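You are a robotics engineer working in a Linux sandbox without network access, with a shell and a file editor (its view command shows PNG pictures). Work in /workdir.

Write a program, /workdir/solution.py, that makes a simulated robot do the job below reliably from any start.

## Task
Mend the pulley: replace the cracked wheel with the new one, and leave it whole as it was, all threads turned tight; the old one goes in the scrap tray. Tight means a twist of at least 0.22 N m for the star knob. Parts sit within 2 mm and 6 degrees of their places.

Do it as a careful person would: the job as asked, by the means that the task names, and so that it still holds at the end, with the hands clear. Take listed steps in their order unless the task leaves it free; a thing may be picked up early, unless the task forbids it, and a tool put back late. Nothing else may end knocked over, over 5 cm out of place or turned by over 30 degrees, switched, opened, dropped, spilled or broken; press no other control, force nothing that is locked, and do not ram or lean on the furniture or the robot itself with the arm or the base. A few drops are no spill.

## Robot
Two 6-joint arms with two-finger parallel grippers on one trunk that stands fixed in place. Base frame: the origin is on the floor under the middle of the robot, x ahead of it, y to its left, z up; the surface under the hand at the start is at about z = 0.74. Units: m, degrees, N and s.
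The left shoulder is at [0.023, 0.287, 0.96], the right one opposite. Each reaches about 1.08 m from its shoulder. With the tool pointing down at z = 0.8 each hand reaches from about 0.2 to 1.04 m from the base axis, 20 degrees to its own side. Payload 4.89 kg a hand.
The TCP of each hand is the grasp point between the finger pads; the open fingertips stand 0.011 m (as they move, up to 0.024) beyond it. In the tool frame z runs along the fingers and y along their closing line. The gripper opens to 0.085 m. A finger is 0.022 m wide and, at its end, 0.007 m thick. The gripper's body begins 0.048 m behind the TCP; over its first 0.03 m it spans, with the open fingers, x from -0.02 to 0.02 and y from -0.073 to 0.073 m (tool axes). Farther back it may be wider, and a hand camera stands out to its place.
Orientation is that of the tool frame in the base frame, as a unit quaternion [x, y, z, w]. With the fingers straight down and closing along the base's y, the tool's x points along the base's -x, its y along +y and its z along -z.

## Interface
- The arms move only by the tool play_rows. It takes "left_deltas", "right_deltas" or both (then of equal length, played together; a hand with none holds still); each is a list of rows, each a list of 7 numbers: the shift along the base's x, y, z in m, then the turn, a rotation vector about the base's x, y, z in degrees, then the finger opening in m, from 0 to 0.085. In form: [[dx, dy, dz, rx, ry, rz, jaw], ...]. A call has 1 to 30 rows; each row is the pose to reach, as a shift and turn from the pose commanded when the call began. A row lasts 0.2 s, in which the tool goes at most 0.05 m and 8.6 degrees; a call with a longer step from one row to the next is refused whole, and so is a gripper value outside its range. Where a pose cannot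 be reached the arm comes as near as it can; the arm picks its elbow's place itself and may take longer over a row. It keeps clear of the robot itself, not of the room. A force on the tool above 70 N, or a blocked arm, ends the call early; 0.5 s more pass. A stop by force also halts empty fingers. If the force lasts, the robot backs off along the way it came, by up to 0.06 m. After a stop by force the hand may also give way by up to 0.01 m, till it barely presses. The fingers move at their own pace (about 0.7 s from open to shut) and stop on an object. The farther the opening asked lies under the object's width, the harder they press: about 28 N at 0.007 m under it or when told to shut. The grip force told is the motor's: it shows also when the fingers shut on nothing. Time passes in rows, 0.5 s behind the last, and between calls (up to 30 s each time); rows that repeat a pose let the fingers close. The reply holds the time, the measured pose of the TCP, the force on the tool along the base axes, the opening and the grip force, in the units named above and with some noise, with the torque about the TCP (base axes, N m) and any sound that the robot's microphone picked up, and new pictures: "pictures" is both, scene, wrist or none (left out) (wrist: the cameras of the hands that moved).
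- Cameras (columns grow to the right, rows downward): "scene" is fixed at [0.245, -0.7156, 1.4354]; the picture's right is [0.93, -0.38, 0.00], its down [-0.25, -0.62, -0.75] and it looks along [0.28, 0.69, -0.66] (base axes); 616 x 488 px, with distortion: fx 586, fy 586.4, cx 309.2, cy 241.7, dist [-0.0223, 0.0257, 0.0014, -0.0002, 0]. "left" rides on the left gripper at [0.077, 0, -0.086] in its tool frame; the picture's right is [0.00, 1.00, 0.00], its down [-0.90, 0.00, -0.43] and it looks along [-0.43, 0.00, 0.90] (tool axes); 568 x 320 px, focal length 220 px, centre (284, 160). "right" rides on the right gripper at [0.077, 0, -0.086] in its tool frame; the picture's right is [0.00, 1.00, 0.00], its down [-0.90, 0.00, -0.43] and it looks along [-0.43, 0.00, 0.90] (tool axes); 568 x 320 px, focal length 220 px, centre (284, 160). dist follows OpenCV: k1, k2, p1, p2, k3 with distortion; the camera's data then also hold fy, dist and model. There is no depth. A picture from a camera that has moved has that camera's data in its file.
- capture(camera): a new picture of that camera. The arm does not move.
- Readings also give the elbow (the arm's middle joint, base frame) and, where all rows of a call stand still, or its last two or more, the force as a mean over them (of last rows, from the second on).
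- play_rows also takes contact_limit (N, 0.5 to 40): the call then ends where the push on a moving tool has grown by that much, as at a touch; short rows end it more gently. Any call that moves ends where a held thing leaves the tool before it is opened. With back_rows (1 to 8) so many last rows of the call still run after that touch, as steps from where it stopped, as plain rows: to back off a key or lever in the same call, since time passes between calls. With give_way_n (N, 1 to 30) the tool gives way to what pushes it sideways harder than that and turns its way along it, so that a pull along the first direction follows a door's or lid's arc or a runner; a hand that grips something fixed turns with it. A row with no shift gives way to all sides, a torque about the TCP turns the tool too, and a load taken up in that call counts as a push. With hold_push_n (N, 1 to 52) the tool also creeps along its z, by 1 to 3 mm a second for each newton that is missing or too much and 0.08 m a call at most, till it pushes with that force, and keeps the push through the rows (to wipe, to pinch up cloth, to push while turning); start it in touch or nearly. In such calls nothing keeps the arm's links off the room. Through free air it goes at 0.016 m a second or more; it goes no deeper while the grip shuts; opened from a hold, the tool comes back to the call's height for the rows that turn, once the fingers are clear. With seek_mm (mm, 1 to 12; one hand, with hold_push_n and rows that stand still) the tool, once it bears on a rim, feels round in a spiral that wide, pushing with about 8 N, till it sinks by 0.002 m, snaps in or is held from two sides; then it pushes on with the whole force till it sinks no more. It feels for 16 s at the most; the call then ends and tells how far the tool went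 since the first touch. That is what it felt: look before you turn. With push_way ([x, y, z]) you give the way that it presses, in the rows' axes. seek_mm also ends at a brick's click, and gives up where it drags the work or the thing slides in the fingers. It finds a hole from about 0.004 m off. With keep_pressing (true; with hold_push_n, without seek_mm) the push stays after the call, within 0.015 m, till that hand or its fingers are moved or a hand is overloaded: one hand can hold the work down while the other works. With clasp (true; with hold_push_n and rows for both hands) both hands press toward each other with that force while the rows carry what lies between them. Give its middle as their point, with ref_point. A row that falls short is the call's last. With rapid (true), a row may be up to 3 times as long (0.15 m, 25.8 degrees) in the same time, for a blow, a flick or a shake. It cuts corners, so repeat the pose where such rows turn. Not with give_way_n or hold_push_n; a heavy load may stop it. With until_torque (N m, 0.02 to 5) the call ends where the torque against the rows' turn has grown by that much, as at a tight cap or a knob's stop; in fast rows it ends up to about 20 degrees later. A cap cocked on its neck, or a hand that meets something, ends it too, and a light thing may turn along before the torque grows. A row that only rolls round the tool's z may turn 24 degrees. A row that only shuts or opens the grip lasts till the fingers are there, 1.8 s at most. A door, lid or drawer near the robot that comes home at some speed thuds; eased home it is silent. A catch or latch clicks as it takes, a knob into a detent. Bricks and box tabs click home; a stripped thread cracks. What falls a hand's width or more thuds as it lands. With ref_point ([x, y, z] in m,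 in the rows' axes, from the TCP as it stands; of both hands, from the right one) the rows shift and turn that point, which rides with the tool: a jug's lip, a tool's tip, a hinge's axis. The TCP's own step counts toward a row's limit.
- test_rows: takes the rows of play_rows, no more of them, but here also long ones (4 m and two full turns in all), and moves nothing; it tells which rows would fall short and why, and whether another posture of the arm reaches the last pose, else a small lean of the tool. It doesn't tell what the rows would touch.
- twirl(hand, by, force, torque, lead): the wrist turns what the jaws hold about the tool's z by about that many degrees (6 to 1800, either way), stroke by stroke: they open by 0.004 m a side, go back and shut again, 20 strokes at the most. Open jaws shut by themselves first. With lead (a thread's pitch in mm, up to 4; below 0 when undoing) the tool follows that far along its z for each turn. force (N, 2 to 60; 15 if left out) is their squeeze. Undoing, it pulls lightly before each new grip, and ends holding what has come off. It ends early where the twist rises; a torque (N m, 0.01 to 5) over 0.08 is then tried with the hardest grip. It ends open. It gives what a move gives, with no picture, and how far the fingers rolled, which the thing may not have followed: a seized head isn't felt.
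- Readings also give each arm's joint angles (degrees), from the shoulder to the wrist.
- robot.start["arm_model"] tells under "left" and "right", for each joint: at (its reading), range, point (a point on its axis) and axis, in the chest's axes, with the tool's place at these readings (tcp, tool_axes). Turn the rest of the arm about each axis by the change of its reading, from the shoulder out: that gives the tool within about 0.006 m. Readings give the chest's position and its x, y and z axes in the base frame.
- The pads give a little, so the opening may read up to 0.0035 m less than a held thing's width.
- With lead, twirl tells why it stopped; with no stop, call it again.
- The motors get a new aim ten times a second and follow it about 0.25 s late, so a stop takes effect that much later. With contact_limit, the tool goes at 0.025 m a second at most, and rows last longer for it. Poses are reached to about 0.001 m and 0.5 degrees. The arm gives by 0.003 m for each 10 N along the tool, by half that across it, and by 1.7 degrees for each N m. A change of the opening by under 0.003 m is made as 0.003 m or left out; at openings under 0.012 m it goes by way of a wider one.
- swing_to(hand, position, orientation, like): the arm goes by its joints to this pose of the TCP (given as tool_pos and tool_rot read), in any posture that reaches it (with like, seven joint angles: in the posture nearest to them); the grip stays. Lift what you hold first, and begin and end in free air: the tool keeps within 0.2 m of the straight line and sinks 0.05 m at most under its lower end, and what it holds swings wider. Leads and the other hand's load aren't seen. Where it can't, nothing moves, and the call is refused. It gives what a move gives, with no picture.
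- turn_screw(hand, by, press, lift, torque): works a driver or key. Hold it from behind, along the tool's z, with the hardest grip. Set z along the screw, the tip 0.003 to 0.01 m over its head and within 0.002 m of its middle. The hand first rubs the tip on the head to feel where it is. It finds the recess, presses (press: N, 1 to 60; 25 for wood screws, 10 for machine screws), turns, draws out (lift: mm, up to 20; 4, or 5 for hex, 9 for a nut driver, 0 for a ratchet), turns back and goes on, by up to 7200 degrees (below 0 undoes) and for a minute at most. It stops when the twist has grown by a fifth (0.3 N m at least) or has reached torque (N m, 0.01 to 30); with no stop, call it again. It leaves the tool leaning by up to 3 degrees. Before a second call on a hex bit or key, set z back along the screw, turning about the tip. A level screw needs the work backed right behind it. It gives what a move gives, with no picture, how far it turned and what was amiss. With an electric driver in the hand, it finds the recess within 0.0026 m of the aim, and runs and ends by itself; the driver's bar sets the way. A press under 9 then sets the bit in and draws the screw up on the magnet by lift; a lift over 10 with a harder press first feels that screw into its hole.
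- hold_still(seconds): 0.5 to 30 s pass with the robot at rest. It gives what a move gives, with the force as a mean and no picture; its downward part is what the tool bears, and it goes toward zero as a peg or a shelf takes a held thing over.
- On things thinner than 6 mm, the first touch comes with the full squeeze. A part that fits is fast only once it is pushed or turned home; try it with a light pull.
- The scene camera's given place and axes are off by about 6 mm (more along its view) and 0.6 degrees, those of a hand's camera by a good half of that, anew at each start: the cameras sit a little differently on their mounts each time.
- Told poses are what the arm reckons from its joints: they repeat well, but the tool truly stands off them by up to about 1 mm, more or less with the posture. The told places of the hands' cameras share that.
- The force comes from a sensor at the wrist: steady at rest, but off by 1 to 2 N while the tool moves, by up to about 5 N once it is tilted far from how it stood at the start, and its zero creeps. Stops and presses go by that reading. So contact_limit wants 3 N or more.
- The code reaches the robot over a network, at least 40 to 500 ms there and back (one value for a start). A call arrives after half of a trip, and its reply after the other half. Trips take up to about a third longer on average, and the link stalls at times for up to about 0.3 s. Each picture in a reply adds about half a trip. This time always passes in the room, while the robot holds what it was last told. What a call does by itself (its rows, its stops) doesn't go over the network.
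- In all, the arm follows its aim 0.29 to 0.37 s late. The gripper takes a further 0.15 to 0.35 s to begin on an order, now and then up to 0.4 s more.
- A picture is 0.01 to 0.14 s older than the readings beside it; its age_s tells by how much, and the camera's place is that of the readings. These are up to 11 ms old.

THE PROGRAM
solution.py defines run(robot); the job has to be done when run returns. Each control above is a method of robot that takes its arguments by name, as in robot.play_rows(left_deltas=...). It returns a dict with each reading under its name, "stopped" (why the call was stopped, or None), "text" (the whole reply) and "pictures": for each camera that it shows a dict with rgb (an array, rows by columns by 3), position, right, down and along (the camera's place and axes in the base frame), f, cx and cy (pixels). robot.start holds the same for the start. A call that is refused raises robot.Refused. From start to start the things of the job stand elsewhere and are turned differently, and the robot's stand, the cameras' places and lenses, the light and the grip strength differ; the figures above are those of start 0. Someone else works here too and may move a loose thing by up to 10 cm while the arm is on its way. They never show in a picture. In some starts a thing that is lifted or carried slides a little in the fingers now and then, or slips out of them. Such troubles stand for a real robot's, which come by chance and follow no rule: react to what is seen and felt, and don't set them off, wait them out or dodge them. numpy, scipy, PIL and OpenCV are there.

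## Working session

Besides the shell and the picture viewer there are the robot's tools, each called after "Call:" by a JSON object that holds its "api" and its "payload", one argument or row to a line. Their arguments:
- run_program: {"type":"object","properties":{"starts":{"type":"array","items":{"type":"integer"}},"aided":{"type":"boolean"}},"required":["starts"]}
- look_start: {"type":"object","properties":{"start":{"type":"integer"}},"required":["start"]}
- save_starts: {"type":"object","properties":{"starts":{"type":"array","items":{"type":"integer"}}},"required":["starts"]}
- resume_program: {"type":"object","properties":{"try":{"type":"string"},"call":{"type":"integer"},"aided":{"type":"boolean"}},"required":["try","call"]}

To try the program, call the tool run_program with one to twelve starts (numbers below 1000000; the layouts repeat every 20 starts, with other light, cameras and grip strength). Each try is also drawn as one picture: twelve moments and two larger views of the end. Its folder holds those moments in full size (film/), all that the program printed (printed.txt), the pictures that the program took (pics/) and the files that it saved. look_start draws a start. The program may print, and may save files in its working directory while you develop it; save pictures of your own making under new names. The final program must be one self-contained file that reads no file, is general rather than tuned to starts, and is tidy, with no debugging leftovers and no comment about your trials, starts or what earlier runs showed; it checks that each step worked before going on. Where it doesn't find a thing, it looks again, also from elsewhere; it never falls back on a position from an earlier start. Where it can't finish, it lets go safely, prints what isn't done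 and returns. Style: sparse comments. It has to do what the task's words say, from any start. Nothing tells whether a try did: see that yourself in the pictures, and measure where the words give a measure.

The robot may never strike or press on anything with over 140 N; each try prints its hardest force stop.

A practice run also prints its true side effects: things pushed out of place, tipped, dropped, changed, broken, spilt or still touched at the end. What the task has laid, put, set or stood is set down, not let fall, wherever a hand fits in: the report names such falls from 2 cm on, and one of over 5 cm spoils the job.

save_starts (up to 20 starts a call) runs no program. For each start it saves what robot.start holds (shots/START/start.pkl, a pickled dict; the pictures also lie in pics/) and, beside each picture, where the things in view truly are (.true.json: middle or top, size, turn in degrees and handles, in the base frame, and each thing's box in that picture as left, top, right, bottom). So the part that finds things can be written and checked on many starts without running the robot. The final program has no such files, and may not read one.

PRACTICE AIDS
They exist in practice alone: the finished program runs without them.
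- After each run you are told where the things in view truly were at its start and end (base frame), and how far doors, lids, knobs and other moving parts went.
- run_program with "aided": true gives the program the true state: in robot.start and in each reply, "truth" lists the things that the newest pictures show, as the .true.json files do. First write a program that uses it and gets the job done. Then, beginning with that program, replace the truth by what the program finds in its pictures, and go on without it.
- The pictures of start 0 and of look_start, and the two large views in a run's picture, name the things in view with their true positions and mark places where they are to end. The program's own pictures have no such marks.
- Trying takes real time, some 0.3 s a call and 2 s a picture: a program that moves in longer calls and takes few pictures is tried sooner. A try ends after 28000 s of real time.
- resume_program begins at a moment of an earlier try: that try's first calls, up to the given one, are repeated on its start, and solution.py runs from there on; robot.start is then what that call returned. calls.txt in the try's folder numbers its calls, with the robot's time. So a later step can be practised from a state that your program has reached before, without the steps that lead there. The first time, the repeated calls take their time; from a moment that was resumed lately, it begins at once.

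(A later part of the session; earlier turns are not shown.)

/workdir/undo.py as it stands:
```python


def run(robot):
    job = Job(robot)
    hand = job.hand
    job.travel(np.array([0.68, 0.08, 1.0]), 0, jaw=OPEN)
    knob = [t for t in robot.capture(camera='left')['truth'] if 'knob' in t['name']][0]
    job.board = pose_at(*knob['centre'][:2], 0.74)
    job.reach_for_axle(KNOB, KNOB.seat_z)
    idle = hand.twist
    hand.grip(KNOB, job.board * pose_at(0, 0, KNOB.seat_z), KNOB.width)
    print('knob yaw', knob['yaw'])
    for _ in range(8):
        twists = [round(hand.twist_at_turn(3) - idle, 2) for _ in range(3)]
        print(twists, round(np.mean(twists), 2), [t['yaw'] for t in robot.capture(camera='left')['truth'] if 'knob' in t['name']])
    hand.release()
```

Call:
{"api": "run_program", "payload": {
  "starts": [7018,41000,41001,41002,41003,41004,41005,41006,41007,41008,41009]
}}

```text
start 7018: the program ran to its end; ended at 836 s after 245 calls; force stops 0; side effects: none; picture: runs/036_start7018/film.png
truly, at the start (base frame, m): new wheel middle [0.804, 0.105, 0.748], turned 67.0 degrees; pulley cover middle [0.786, -0.061, 0.798], turned -90.0 degrees; star knob middle [0.786, -0.04, 0.817], turned -90.0 degrees; cracked wheel middle [0.786, -0.04, 0.774], turned -90.0 degrees; scrap top [0.669, -0.299, 0.744], turned -92.0 degrees; scrap tray middle [0.669, -0.299, 0.755], turned -92.0 degrees
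truly, at the end (base frame, m): new wheel middle [0.786, -0.04, 0.774], turned 155.0 degrees; pulley cover middle [0.786, -0.061, 0.798], turned -90.0 degrees; star knob middle [0.786, -0.04, 0.817], turned -118.0 degrees; cracked wheel middle [0.67, -0.299, 0.752], turned 179.0 degrees; scrap top [0.669, -0.299, 0.744], turned -92.0 degrees
The pulley is mended and the cracked wheel is in the scrap tray.

start 41000: the program ran to its end; ended at 777 s after 225 calls; force stops 0; side effects: none; picture: runs/036_start41000/film.png
truly, at the start (base frame, m): new wheel middle [0.514, 0.157, 0.748], turned 61.0 degrees; pulley cover middle [0.636, -0.01, 0.798], turned -90.0 degrees; star knob middle [0.636, 0.01, 0.817], turned -90.0 degrees; cracked wheel middle [0.636, 0.01, 0.774], turned -90.0 degrees; scrap top [0.556, -0.292, 0.744], turned -69.0 degrees; scrap tray middle [0.556, -0.292, 0.755], turned -69.0 degrees; leaflet middle [0.837, 0.041, 0.873], turned -92.0 degrees
truly, at the end (base frame, m): new wheel middle [0.636, 0.01, 0.774], turned 147.0 degrees; pulley cover middle [0.636, -0.01, 0.798], turned -90.0 degrees; star knob middle [0.636, 0.01, 0.817], turned -122.0 degrees; cracked wheel middle [0.557, -0.292, 0.752], turned -152.0 degrees; scrap top [0.556, -0.292, 0.744], turned -69.0 degrees
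Trying again: the new wheel slid in the fingers
The pulley is mended and the cracked wheel is in the scrap tray.

start 41001: the program ran to its end; ended at 719 s after 200 calls; force stops 0; side effects: none; picture: runs/036_start41001/film.png
truly, at the start (base frame, m): new wheel middle [0.743, 0.23, 0.748], turned -33.0 degrees; pulley cover middle [0.636, -0.011, 0.798], turned -90.0 degrees; star knob middle [0.636, 0.01, 0.817], turned -90.0 degrees; cracked wheel middle [0.636, 0.01, 0.774], turned -90.0 degrees; scrap top [0.605, -0.282, 0.744], turned -104.0 degrees; scrap tray middle [0.605, -0.282, 0.755], turned -104.0 degrees; leaflet middle [0.88, -0.122, 0.873], turned -97.0 degrees
truly, at the end (base frame, m): new wheel middle [0.636, 0.01, 0.774], turned 56.0 degrees; pulley cover middle [0.636, -0.01, 0.798], turned -90.0 degrees; star knob middle [0.636, 0.01, 0.817], turned -122.0 degrees; cracked wheel middle [0.605, -0.283, 0.752], turned 166.0 degrees; scrap top [0.605, -0.282, 0.744], turned -104.0 degrees
The pulley is mended and the cracked wheel is in the scrap tray.

start 41002: the program ran to its end; ended at 832 s after 241 calls; force stops 0; side effects: none; picture: runs/036_start41002/film.png
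truly, at the start (base frame, m): new wheel middle [0.737, 0.168, 0.748], turned -62.0 degrees; pulley cover middle [0.736, -0.06, 0.798], turned -90.0 degrees; star knob middle [0.736, -0.04, 0.817], turned -90.0 degrees; cracked wheel middle [0.736, -0.04, 0.774], turned -90.0 degrees; scrap top [0.824, -0.326, 0.744], turned -90.0 degrees; scrap tray middle [0.824, -0.326, 0.755], turned -90.0 degrees
truly, at the end (base frame, m): new wheel middle [0.736, -0.04, 0.774], turned 28.0 degrees; pulley cover middle [0.736, -0.06, 0.798], turned -90.0 degrees; star knob middle [0.736, -0.04, 0.817], turned -105.0 degrees; cracked wheel middle [0.825, -0.327, 0.752], turned -170.0 degrees; scrap top [0.824, -0.326, 0.744], turned -90.0 degrees
The pulley is mended and the cracked wheel is in the scrap tray.

start 41003: the program ran to its end; ended at 779 s after 215 calls; force stops 0; side effects: none; picture: runs/036_start41003/film.png
truly, at the start (base frame, m): new wheel middle [0.749, 0.369, 0.748], turned -141.0 degrees; pulley cover middle [0.786, 0.089, 0.798], turned -90.0 degrees; star knob middle [0.786, 0.11, 0.817], turned -90.0 degrees; cracked wheel middle [0.786, 0.11, 0.774], turned -90.0 degrees; scrap top [0.754, -0.118, 0.744], turned -97.0 degrees; scrap tray middle [0.754, -0.118, 0.755], turned -97.0 degrees
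truly, at the end (base frame, m): new wheel middle [0.786, 0.11, 0.774], turned -52.0 degrees; pulley cover middle [0.786, 0.09, 0.798], turned -90.0 degrees; star knob middle [0.786, 0.11, 0.817], turned -123.0 degrees; cracked wheel middle [0.754, -0.118, 0.752], turned 180.0 degrees; scrap top [0.754, -0.118, 0.744], turned -97.0 degrees
Trying again: the cover slipped out of the fingers
The pulley is mended and the cracked wheel is in the scrap tray.

start 41004: the program ran to its end; ended at 994 s after 343 calls; force stops 0; side effects: none; picture: runs/036_start41004/film.png
truly, at the start (base frame, m): new wheel middle [0.57, 0.244, 0.748], turned 86.0 degrees; pulley cover middle [0.636, 0.039, 0.798], turned -90.0 degrees; star knob middle [0.636, 0.06, 0.817], turned -90.0 degrees; cracked wheel middle [0.636, 0.06, 0.774], turned -90.0 degrees; scrap top [0.552, -0.232, 0.744], turned -64.0 degrees; scrap tray middle [0.552, -0.232, 0.755], turned -64.0 degrees; leaflet middle [0.875, 0.111, 0.873], turned -78.0 degrees
truly, at the end (base frame, m): new wheel middle [0.636, 0.059, 0.774], turned -12.0 degrees; pulley cover middle [0.636, 0.039, 0.798], turned -90.0 degrees; star knob middle [0.636, 0.06, 0.817], turned -77.0 degrees; cracked wheel middle [0.553, -0.231, 0.752], turned -154.0 degrees; scrap top [0.552, -0.232, 0.744], turned -64.0 degrees
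Trying again: the star knob slipped out of the fingers
Trying again: the new wheel slipped out of the fingers
Trying again: the star knob slipped out of the fingers
Trying again: the star knob slipped out of the fingers
The pulley is mended and the cracked wheel is in the scrap tray.

start 41005: the program ran to its end; ended at 944 s after 283 calls; force stops 0; side effects: none; picture: runs/036_start41005/film.png
truly, at the start (base frame, m): new wheel middle [0.844, 0.175, 0.748], turned 17.0 degrees; pulley cover middle [0.786, 0.04, 0.798], turned -90.0 degrees; star knob middle [0.786, 0.06, 0.817], turned -90.0 degrees; cracked wheel middle [0.786, 0.06, 0.774], turned -90.0 degrees; scrap top [0.88, -0.219, 0.744], turned -110.0 degrees
truly, at the end (base frame, m): new wheel middle [0.786, 0.06, 0.774], turned 107.0 degrees; pulley cover middle [0.786, 0.039, 0.798], turned -90.0 degrees; star knob middle [0.786, 0.06, 0.817], turned -117.0 degrees; cracked wheel middle [0.88, -0.219, 0.752], turned 161.0 degrees; scrap top [0.88, -0.219, 0.744], turned -110.0 degrees
Trying again: the spacer slipped out of the fingers
Trying again: the cover slid in the fingers
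The pulley is mended and the cracked wheel is in the scrap tray.

start 41006: the program ran to its end; ended at 886 s after 278 calls; force stops 0; side effects: none; picture: runs/036_start41006/film.png
truly, at the start (base frame, m): new wheel middle [0.637, 0.357, 0.748], turned 135.0 degrees; pulley cover middle [0.786, 0.139, 0.798], turned -90.0 degrees; star knob middle [0.786, 0.16, 0.817], turned -90.0 degrees; cracked wheel middle [0.786, 0.16, 0.774], turned -90.0 degrees; scrap top [0.79, -0.119, 0.744], turned -74.0 degrees; scrap tray middle [0.79, -0.119, 0.755], turned -74.0 degrees
truly, at the end (base frame, m): new wheel middle [0.786, 0.16, 0.774], turned -135.0 degrees; pulley cover middle [0.786, 0.139, 0.798], turned -90.0 degrees; star knob middle [0.786, 0.16, 0.817], turned 118.0 degrees; cracked wheel middle [0.791, -0.118, 0.752], turned -158.0 degrees; scrap top [0.79, -0.119, 0.744], turned -74.0 degrees
Trying again: the star knob slipped out of the fingers
Trying again: the cover slid in the fingers
The pulley is mended and the cracked wheel is in the scrap tray.

start 41007: the program ran to its end; ended at 745 s after 198 calls; force stops 0; side effects: none; picture: runs/036_start41007/film.png
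truly, at the start (base frame, m): new wheel middle [0.614, 0.194, 0.748], turned -78.0 degrees; pulley cover middle [0.686, 0.039, 0.798], turned -90.0 degrees; star knob middle [0.686, 0.06, 0.817], turned -90.0 degrees; cracked wheel middle [0.686, 0.06, 0.774], turned -90.0 degrees; scrap top [0.621, -0.165, 0.744], turned -92.0 degrees; scrap tray middle [0.621, -0.165, 0.755], turned -92.0 degrees
truly, at the end (base frame, m): new wheel middle [0.686, 0.06, 0.774], turned 12.0 degrees; pulley cover middle [0.686, 0.04, 0.798], turned -90.0 degrees; star knob middle [0.686, 0.06, 0.817], turned -123.0 degrees; cracked wheel middle [0.623, -0.166, 0.752], turned 178.0 degrees; scrap top [0.622, -0.165, 0.744], turned -92.0 degrees
The pulley is mended and the cracked wheel is in the scrap tray.

start 41008: the program ran to its end; ended at 817 s after 243 calls; force stops 0; side effects: none; picture: runs/036_start41008/film.png
truly, at the start (base frame, m): new wheel middle [0.782, 0.215, 0.748], turned 16.0 degrees; pulley cover middle [0.786, 0.039, 0.798], turned -90.0 degrees; star knob middle [0.786, 0.06, 0.817], turned -90.0 degrees; cracked wheel middle [0.786, 0.06, 0.774], turned -90.0 degrees; scrap top [0.808, -0.248, 0.744], turned -112.0 degrees; scrap tray middle [0.808, -0.248, 0.755], turned -112.0 degrees
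truly, at the end (base frame, m): new wheel middle [0.786, 0.059, 0.774], turned 106.0 degrees; pulley cover middle [0.786, 0.039, 0.798], turned -90.0 degrees; star knob middle [0.786, 0.06, 0.817], turned -123.0 degrees; cracked wheel middle [0.807, -0.248, 0.752], turned 161.0 degrees; scrap top [0.808, -0.248, 0.744], turned -112.0 degrees
The pulley is mended and the cracked wheel is in the scrap tray.

start 41009: the program ran to its end; ended at 764 s after 207 calls; force stops 0; side effects: none; picture: runs/036_start41009/film.png
truly, at the start (base frame, m): new wheel middle [0.716, 0.03, 0.748], turned -153.0 degrees; pulley cover middle [0.636, 0.039, 0.798], turned -90.0 degrees; star knob middle [0.636, 0.06, 0.817], turned -90.0 degrees; cracked wheel middle [0.636, 0.06, 0.774], turned -90.0 degrees; scrap top [0.527, -0.223, 0.744], turned -76.0 degrees; scrap tray middle [0.527, -0.223, 0.755], turned -76.0 degrees; leaflet middle [0.906, -0.024, 0.873], turned -78.0 degrees
truly, at the end (base frame, m): new wheel middle [0.636, 0.059, 0.774], turned -63.0 degrees; pulley cover middle [0.637, 0.039, 0.798], turned -90.0 degrees; star knob middle [0.636, 0.06, 0.817], turned -119.0 degrees; cracked wheel middle [0.527, -0.224, 0.752], turned -166.0 degrees; scrap top [0.527, -0.223, 0.744], turned -76.0 degrees
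The pulley is mended and the cracked wheel is in the scrap tray.
```

```bash
cd /workdir; cat undo.py >> solution.py
```

```text
(no output)
```

Call:
{"api": "resume_program", "payload": {
  "try": "036_start41004",
  "call": 343,
  "aided": true
}}

```text
start 41004: the program ran to its end; ended at 1032 s after 40 calls; force stops 0; side effects: none; picture: runs/037_start41004/film.png
truly, at the start (base frame, m): new wheel middle [0.57, 0.244, 0.748], turned 86.0 degrees; pulley cover middle [0.636, 0.039, 0.798], turned -90.0 degrees; star knob middle [0.636, 0.06, 0.817], turned -90.0 degrees; cracked wheel middle [0.636, 0.06, 0.774], turned -90.0 degrees; scrap top [0.552, -0.232, 0.744], turned -64.0 degrees; scrap tray middle [0.552, -0.232, 0.755], turned -64.0 degrees; leaflet middle [0.875, 0.111, 0.873], turned -78.0 degrees
truly, at the end (base frame, m): new wheel middle [0.636, 0.059, 0.774], turned -12.0 degrees; pulley cover middle [0.636, 0.039, 0.799], turned -90.0 degrees; star knob middle [0.636, 0.06, 0.817], turned -6.0 degrees; cracked wheel middle [0.553, -0.231, 0.752], turned -154.0 degrees; scrap top [0.552, -0.232, 0.744], turned -64.0 degrees; leaflet middle [0.875, 0.111, 0.873], turned -78.0 degrees; scrap tray middle [0.552, -0.232, 0.755], turned -64.0 degrees
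knob yaw -77.0
[-0.59, -0.58, -0.53] -0.57 [-70.0]
[-0.53, -0.38, -0.39] -0.43 [-61.0]
[-0.31, -0.23, -0.18] -0.24 [-52.0]
[-0.2, -0.16, -0.09] -0.15 [-43.0]
[-0.12, -0.08, -0.04] -0.08 [-34.0]
[-0.06, -0.07, -0.07] -0.07 [-24.0]
[-0.05, -0.07, -0.07] -0.06 [-15.0]
[-0.04, -0.06, -0.07] -0.06 [-6.0]
```

Call:
{"api": "resume_program", "payload": {
  "try": "036_start41002",
  "call": 241,
  "aided": true
}}

```text
start 41002: the program ran to its end; ended at 873 s after 40 calls; force stops 0; side effects: none; picture: runs/038_start41002/film.png
truly, at the start (base frame, m): new wheel middle [0.737, 0.168, 0.748], turned -62.0 degrees; pulley cover middle [0.736, -0.06, 0.798], turned -90.0 degrees; star knob middle [0.736, -0.04, 0.817], turned -90.0 degrees; cracked wheel middle [0.736, -0.04, 0.774], turned -90.0 degrees; scrap top [0.824, -0.326, 0.744], turned -90.0 degrees; scrap tray middle [0.824, -0.326, 0.755], turned -90.0 degrees
truly, at the end (base frame, m): new wheel middle [0.736, -0.04, 0.774], turned 28.0 degrees; pulley cover middle [0.736, -0.06, 0.799], turned -90.0 degrees; star knob middle [0.736, -0.04, 0.817], turned -34.0 degrees; cracked wheel middle [0.825, -0.327, 0.752], turned -170.0 degrees; scrap top [0.824, -0.326, 0.744], turned -90.0 degrees; leaflet middle [1.009, -0.123, 0.873], turned -91.0 degrees; scrap tray middle [0.824, -0.326, 0.755], turned -90.0 degrees
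knob yaw -105.0
[-0.47, -0.48, -0.3] -0.42 [-97.0]
[-0.37, -0.32, -0.26] -0.32 [-88.0]
[-0.14, -0.17, -0.13] -0.15 [-79.0]
[-0.12, -0.1, -0.08] -0.1 [-70.0]
[-0.07, -0.07, -0.06] -0.07 [-61.0]
[-0.08, -0.05, -0.06] -0.06 [-52.0]
[-0.05, -0.04, -0.05] -0.05 [-43.0]
[-0.05, -0.05, -0.05] -0.05 [-34.0]
```

```bash
cd /workdir; cp final_v3.py solution.py; grep -cE "truth|open\(|pickle" solution.py; tail -9 solution.py
```

```text
0

def run(robot):
    job = Job(robot)
    try:
        job.work()
        print('The pulley is mended and the cracked wheel is in the scrap tray.')
    except GiveUp as reason:
        job.break_off()
        print(f'Not finished, as {reason}. Still to do: ' + '; '.join(step[0] for step in job.steps) + '.')
```

Call:
{"api": "run_program", "payload": {
  "starts": [86010,86011,86012,86013,86014,86015,86016,86017,86018,86019]
}}

```text
start 86010: the program ran to its end; ended at 812 s after 237 calls; force stops 0; side effects: none; picture: runs/039_start86010/film.png
truly, at the start (base frame, m): new wheel middle [0.737, 0.163, 0.748], turned -108.0 degrees; pulley cover middle [0.736, -0.011, 0.798], turned -90.0 degrees; star knob middle [0.736, 0.01, 0.817], turned -90.0 degrees; cracked wheel middle [0.736, 0.01, 0.774], turned -90.0 degrees; scrap top [0.715, -0.31, 0.744], turned -113.0 degrees; scrap tray middle [0.715, -0.31, 0.755], turned -113.0 degrees
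truly, at the end (base frame, m): new wheel middle [0.736, 0.01, 0.774], turned -18.0 degrees; pulley cover middle [0.736, -0.011, 0.798], turned -90.0 degrees; star knob middle [0.736, 0.01, 0.817], turned -117.0 degrees; cracked wheel middle [0.715, -0.312, 0.752], turned 157.0 degrees; scrap top [0.715, -0.31, 0.744], turned -113.0 degrees
The pulley is mended and the cracked wheel is in the scrap tray.

start 86011: the program ran to its end; ended at 1002 s after 339 calls; force stops 0; side effects: none; picture: runs/039_start86011/film.png
truly, at the start (base frame, m): new wheel middle [0.733, 0.366, 0.748], turned 111.0 degrees; pulley cover middle [0.736, 0.089, 0.798], turned -90.0 degrees; star knob middle [0.736, 0.11, 0.817], turned -90.0 degrees; cracked wheel middle [0.736, 0.11, 0.774], turned -90.0 degrees; scrap top [0.737, -0.173, 0.744], turned -82.0 degrees; scrap tray middle [0.737, -0.173, 0.755], turned -82.0 degrees
truly, at the end (base frame, m): new wheel middle [0.736, 0.11, 0.774], turned -159.0 degrees; pulley cover middle [0.736, 0.09, 0.798], turned -90.0 degrees; star knob middle [0.736, 0.11, 0.817], turned -122.0 degrees; cracked wheel middle [0.736, -0.172, 0.752], turned -172.0 degrees; scrap top [0.737, -0.173, 0.744], turned -82.0 degrees
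Trying again: the spacer slipped out of the fingers
Trying again: the spacer slipped out of the fingers
Trying again: the spacer met something on its way down
Trying again: the cover slipped out of the fingers
Trying again: the cover slid in the fingers
The pulley is mended and the cracked wheel is in the scrap tray.

start 86012: the program ran to its end; ended at 765 s after 197 calls; force stops 0; side effects: none; picture: runs/039_start86012/film.png
truly, at the start (base frame, m): new wheel middle [0.721, 0.093, 0.748], turned -165.0 degrees; pulley cover middle [0.636, 0.089, 0.798], turned -90.0 degrees; star knob middle [0.636, 0.11, 0.817], turned -90.0 degrees; cracked wheel middle [0.636, 0.11, 0.774], turned -90.0 degrees; scrap top [0.705, -0.131, 0.744], turned -55.0 degrees; scrap tray middle [0.705, -0.131, 0.755], turned -55.0 degrees
truly, at the end (base frame, m): new wheel middle [0.636, 0.11, 0.774], turned -76.0 degrees; pulley cover middle [0.636, 0.089, 0.798], turned -90.0 degrees; star knob middle [0.636, 0.11, 0.817], turned -119.0 degrees; cracked wheel middle [0.704, -0.131, 0.752], turned -145.0 degrees; scrap top [0.705, -0.131, 0.744], turned -55.0 degrees
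The pulley is mended and the cracked wheel is in the scrap tray.

start 86013: the program ran to its end; ended at 882 s after 268 calls; force stops 0; side effects: none; picture: runs/039_start86013/film.png
truly, at the start (base frame, m): new wheel middle [0.731, 0.177, 0.748], turned 137.0 degrees; pulley cover middle [0.736, -0.011, 0.798], turned -90.0 degrees; star knob middle [0.736, 0.01, 0.817], turned -90.0 degrees; cracked wheel middle [0.736, 0.01, 0.774], turned -90.0 degrees; scrap top [0.694, -0.275, 0.744], turned -112.0 degrees; scrap tray middle [0.694, -0.275, 0.755], turned -112.0 degrees
truly, at the end (base frame, m): new wheel middle [0.736, 0.01, 0.774], turned -133.0 degrees; pulley cover middle [0.736, -0.01, 0.798], turned -90.0 degrees; star knob middle [0.736, 0.01, 0.817], turned -106.0 degrees; cracked wheel middle [0.695, -0.276, 0.752], turned 158.0 degrees; scrap top [0.694, -0.275, 0.744], turned -112.0 degrees
Trying again: the cover slipped out of the fingers
The pulley is mended and the cracked wheel is in the scrap tray.

start 86014: the program ran to its end; ended at 863 s after 240 calls; force stops 0; side effects: none; picture: runs/039_start86014/film.png
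truly, at the start (base frame, m): new wheel middle [0.678, 0.338, 0.748], turned -140.0 degrees; pulley cover middle [0.786, 0.089, 0.798], turned -90.0 degrees; star knob middle [0.786, 0.11, 0.817], turned -90.0 degrees; cracked wheel middle [0.786, 0.11, 0.774], turned -90.0 degrees; scrap top [0.732, -0.196, 0.744], turned -67.0 degrees; scrap tray middle [0.732, -0.196, 0.755], turned -67.0 degrees
truly, at the end (base frame, m): new wheel middle [0.786, 0.109, 0.774], turned -51.0 degrees; pulley cover middle [0.787, 0.089, 0.798], turned -90.0 degrees; star knob middle [0.786, 0.11, 0.817], turned -119.0 degrees; cracked wheel middle [0.732, -0.195, 0.752], turned -157.0 degrees; scrap top [0.732, -0.196, 0.744], turned -67.0 degrees
The pulley is mended and the cracked wheel is in the scrap tray.

start 86015: the program ran to its end; ended at 753 s after 199 calls; force stops 0; side effects: none; picture: runs/039_start86015/film.png
truly, at the start (base frame, m): new wheel middle [0.833, 0.269, 0.748], turned -74.0 degrees; pulley cover middle [0.786, 0.139, 0.798], turned -90.0 degrees; star knob middle [0.786, 0.16, 0.817], turned -90.0 degrees; cracked wheel middle [0.786, 0.16, 0.774], turned -90.0 degrees; scrap top [0.745, -0.088, 0.744], turned -103.0 degrees; scrap tray middle [0.745, -0.088, 0.755], turned -103.0 degrees
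truly, at the end (base frame, m): new wheel middle [0.786, 0.16, 0.774], turned -13.0 degrees; pulley cover middle [0.786, 0.14, 0.799], turned -90.0 degrees; star knob middle [0.786, 0.16, 0.817], turned -123.0 degrees; cracked wheel middle [0.744, -0.089, 0.752], turned 167.0 degrees; scrap top [0.745, -0.088, 0.744], turned -103.0 degrees
The pulley is mended and the cracked wheel is in the scrap tray.

start 86016: the program ran to its end; ended at 800 s after 197 calls; force stops 0; side effects: none; picture: runs/039_start86016/film.png
truly, at the start (base frame, m): new wheel middle [0.795, 0.345, 0.748], turned -98.0 degrees; pulley cover middle [0.736, 0.089, 0.798], turned -90.0 degrees; star knob middle [0.736, 0.11, 0.817], turned -90.0 degrees; cracked wheel middle [0.736, 0.11, 0.774], turned -90.0 degrees; scrap top [0.703, -0.157, 0.744], turned -107.0 degrees; scrap tray middle [0.703, -0.157, 0.755], turned -107.0 degrees
truly, at the end (base frame, m): new wheel middle [0.736, 0.11, 0.774], turned -9.0 degrees; pulley cover middle [0.736, 0.089, 0.798], turned -90.0 degrees; star knob middle [0.736, 0.11, 0.817], turned -119.0 degrees; cracked wheel middle [0.704, -0.158, 0.752], turned 162.0 degrees; scrap top [0.703, -0.157, 0.744], turned -107.0 degrees
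The pulley is mended and the cracked wheel is in the scrap tray.

start 86017: the program ran to its end; ended at 815 s after 238 calls; force stops 0; side effects: none; picture: runs/039_start86017/film.png
truly, at the start (base frame, m): new wheel middle [0.672, 0.188, 0.748], turned 70.0 degrees; pulley cover middle [0.686, 0.039, 0.798], turned -90.0 degrees; star knob middle [0.686, 0.06, 0.817], turned -90.0 degrees; cracked wheel middle [0.686, 0.06, 0.774], turned -90.0 degrees; scrap top [0.705, -0.226, 0.744], turned -69.0 degrees; scrap tray middle [0.705, -0.226, 0.755], turned -69.0 degrees
truly, at the end (base frame, m): new wheel middle [0.686, 0.06, 0.774], turned 160.0 degrees; pulley cover middle [0.686, 0.04, 0.798], turned -90.0 degrees; star knob middle [0.686, 0.06, 0.817], turned -122.0 degrees; cracked wheel middle [0.705, -0.224, 0.752], turned -164.0 degrees; scrap top [0.705, -0.226, 0.744], turned -69.0 degrees
The pulley is mended and the cracked wheel is in the scrap tray.

start 86018: the program ran to its end; ended at 899 s after 280 calls; force stops 0; side effects: none; picture: runs/039_start86018/film.png
truly, at the start (base frame, m): new wheel middle [0.804, 0.105, 0.748], turned 67.0 degrees; pulley cover middle [0.786, -0.061, 0.798], turned -90.0 degrees; star knob middle [0.786, -0.04, 0.817], turned -90.0 degrees; cracked wheel middle [0.786, -0.04, 0.774], turned -90.0 degrees; scrap top [0.669, -0.299, 0.744], turned -92.0 degrees; scrap tray middle [0.669, -0.299, 0.755], turned -92.0 degrees
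truly, at the end (base frame, m): new wheel middle [0.786, -0.04, 0.774], turned 156.0 degrees; pulley cover middle [0.786, -0.06, 0.798], turned -90.0 degrees; star knob middle [0.786, -0.04, 0.817], turned -141.0 degrees; cracked wheel middle [0.672, -0.298, 0.752], turned 178.0 degrees; scrap top [0.669, -0.299, 0.744], turned -92.0 degrees
Trying again: the cover slid in the fingers
The pulley is mended and the cracked wheel is in the scrap tray.

start 86019: the program ran to its end; ended at 831 s after 237 calls; force stops 0; side effects: none; picture: runs/039_start86019/film.png
truly, at the start (base frame, m): new wheel middle [0.563, 0.205, 0.748], turned 136.0 degrees; pulley cover middle [0.636, -0.061, 0.798], turned -90.0 degrees; star knob middle [0.636, -0.04, 0.817], turned -90.0 degrees; cracked wheel middle [0.636, -0.04, 0.774], turned -90.0 degrees; scrap top [0.564, -0.328, 0.744], turned -108.0 degrees; scrap tray middle [0.564, -0.328, 0.755], turned -108.0 degrees
truly, at the end (base frame, m): new wheel middle [0.636, -0.04, 0.774], turned -134.0 degrees; pulley cover middle [0.636, -0.06, 0.798], turned -90.0 degrees; star knob middle [0.636, -0.04, 0.817], turned -123.0 degrees; cracked wheel middle [0.564, -0.327, 0.752], turned 163.0 degrees; scrap top [0.564, -0.328, 0.744], turned -108.0 degrees
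The pulley is mended and the cracked wheel is in the scrap tray.
```

View /workdir/runs/039_start86011/film.png

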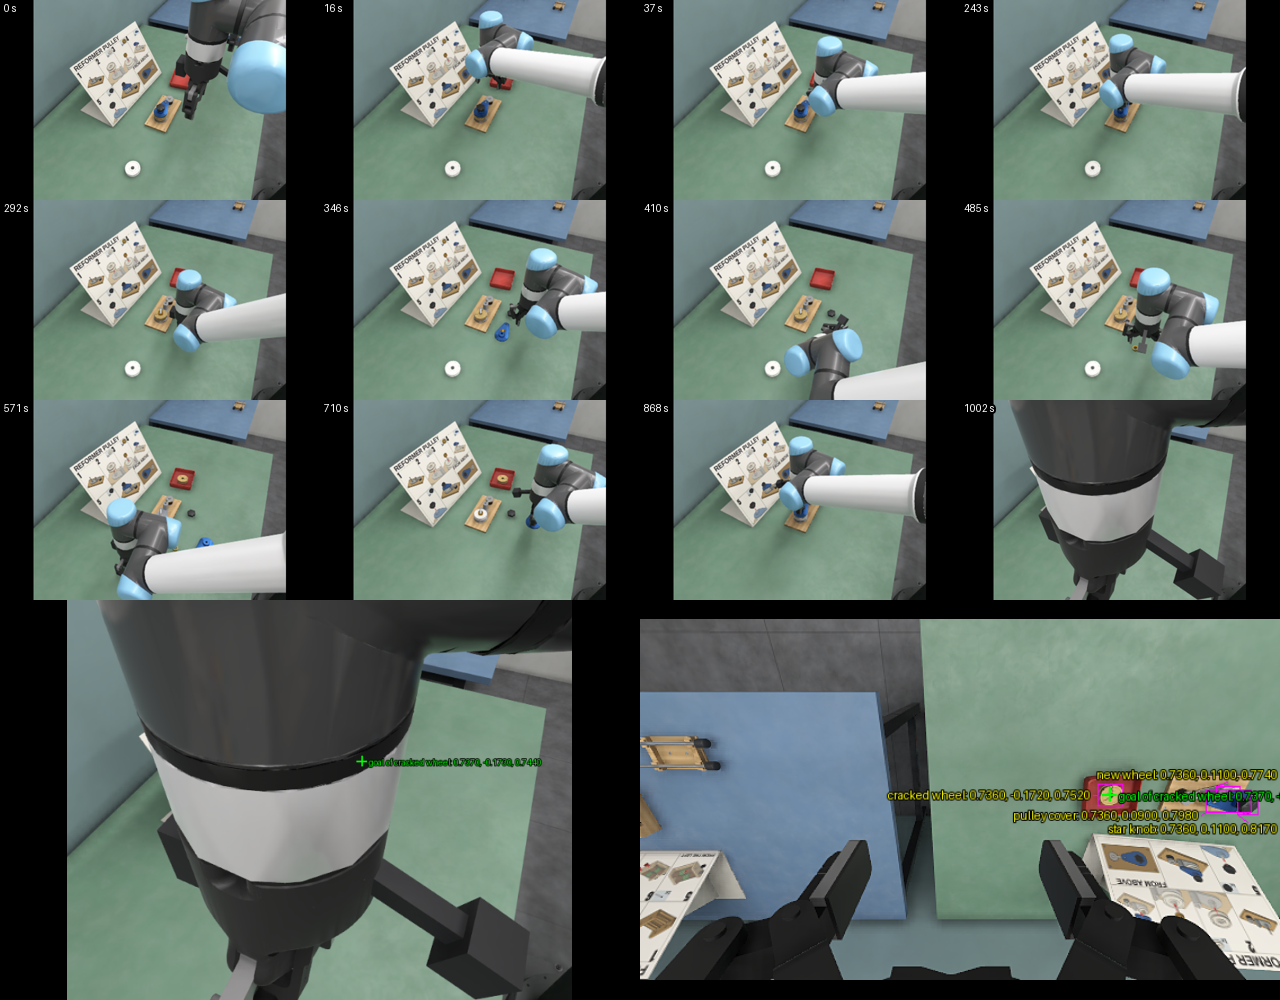

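```bash
cd /workdir; cmp solution.py final_v3.py && cmp solution.py runs/039_start86011/solution.py && echo same; grep -l "slipped out" runs/03[69]*/printed.txt | wc -l; cat runs/03[69]*/printed.txt | sort | uniq -c; grep -lE "slipped|slid" runs/03[69]*/printed.txt | wc -l
```

```text
same
6
     21 The pulley is mended and the cracked wheel is in the scrap tray.
      4 Trying again: the cover slid in the fingers
      3 Trying again: the cover slipped out of the fingers
      1 Trying again: the new wheel slid in the fingers
      1 Trying again: the new wheel slipped out of the fingers
      1 Trying again: the spacer met something on its way down
      3 Trying again: the spacer slipped out of the fingers
      4 Trying again: the star knob slipped out of the fingers
8
```

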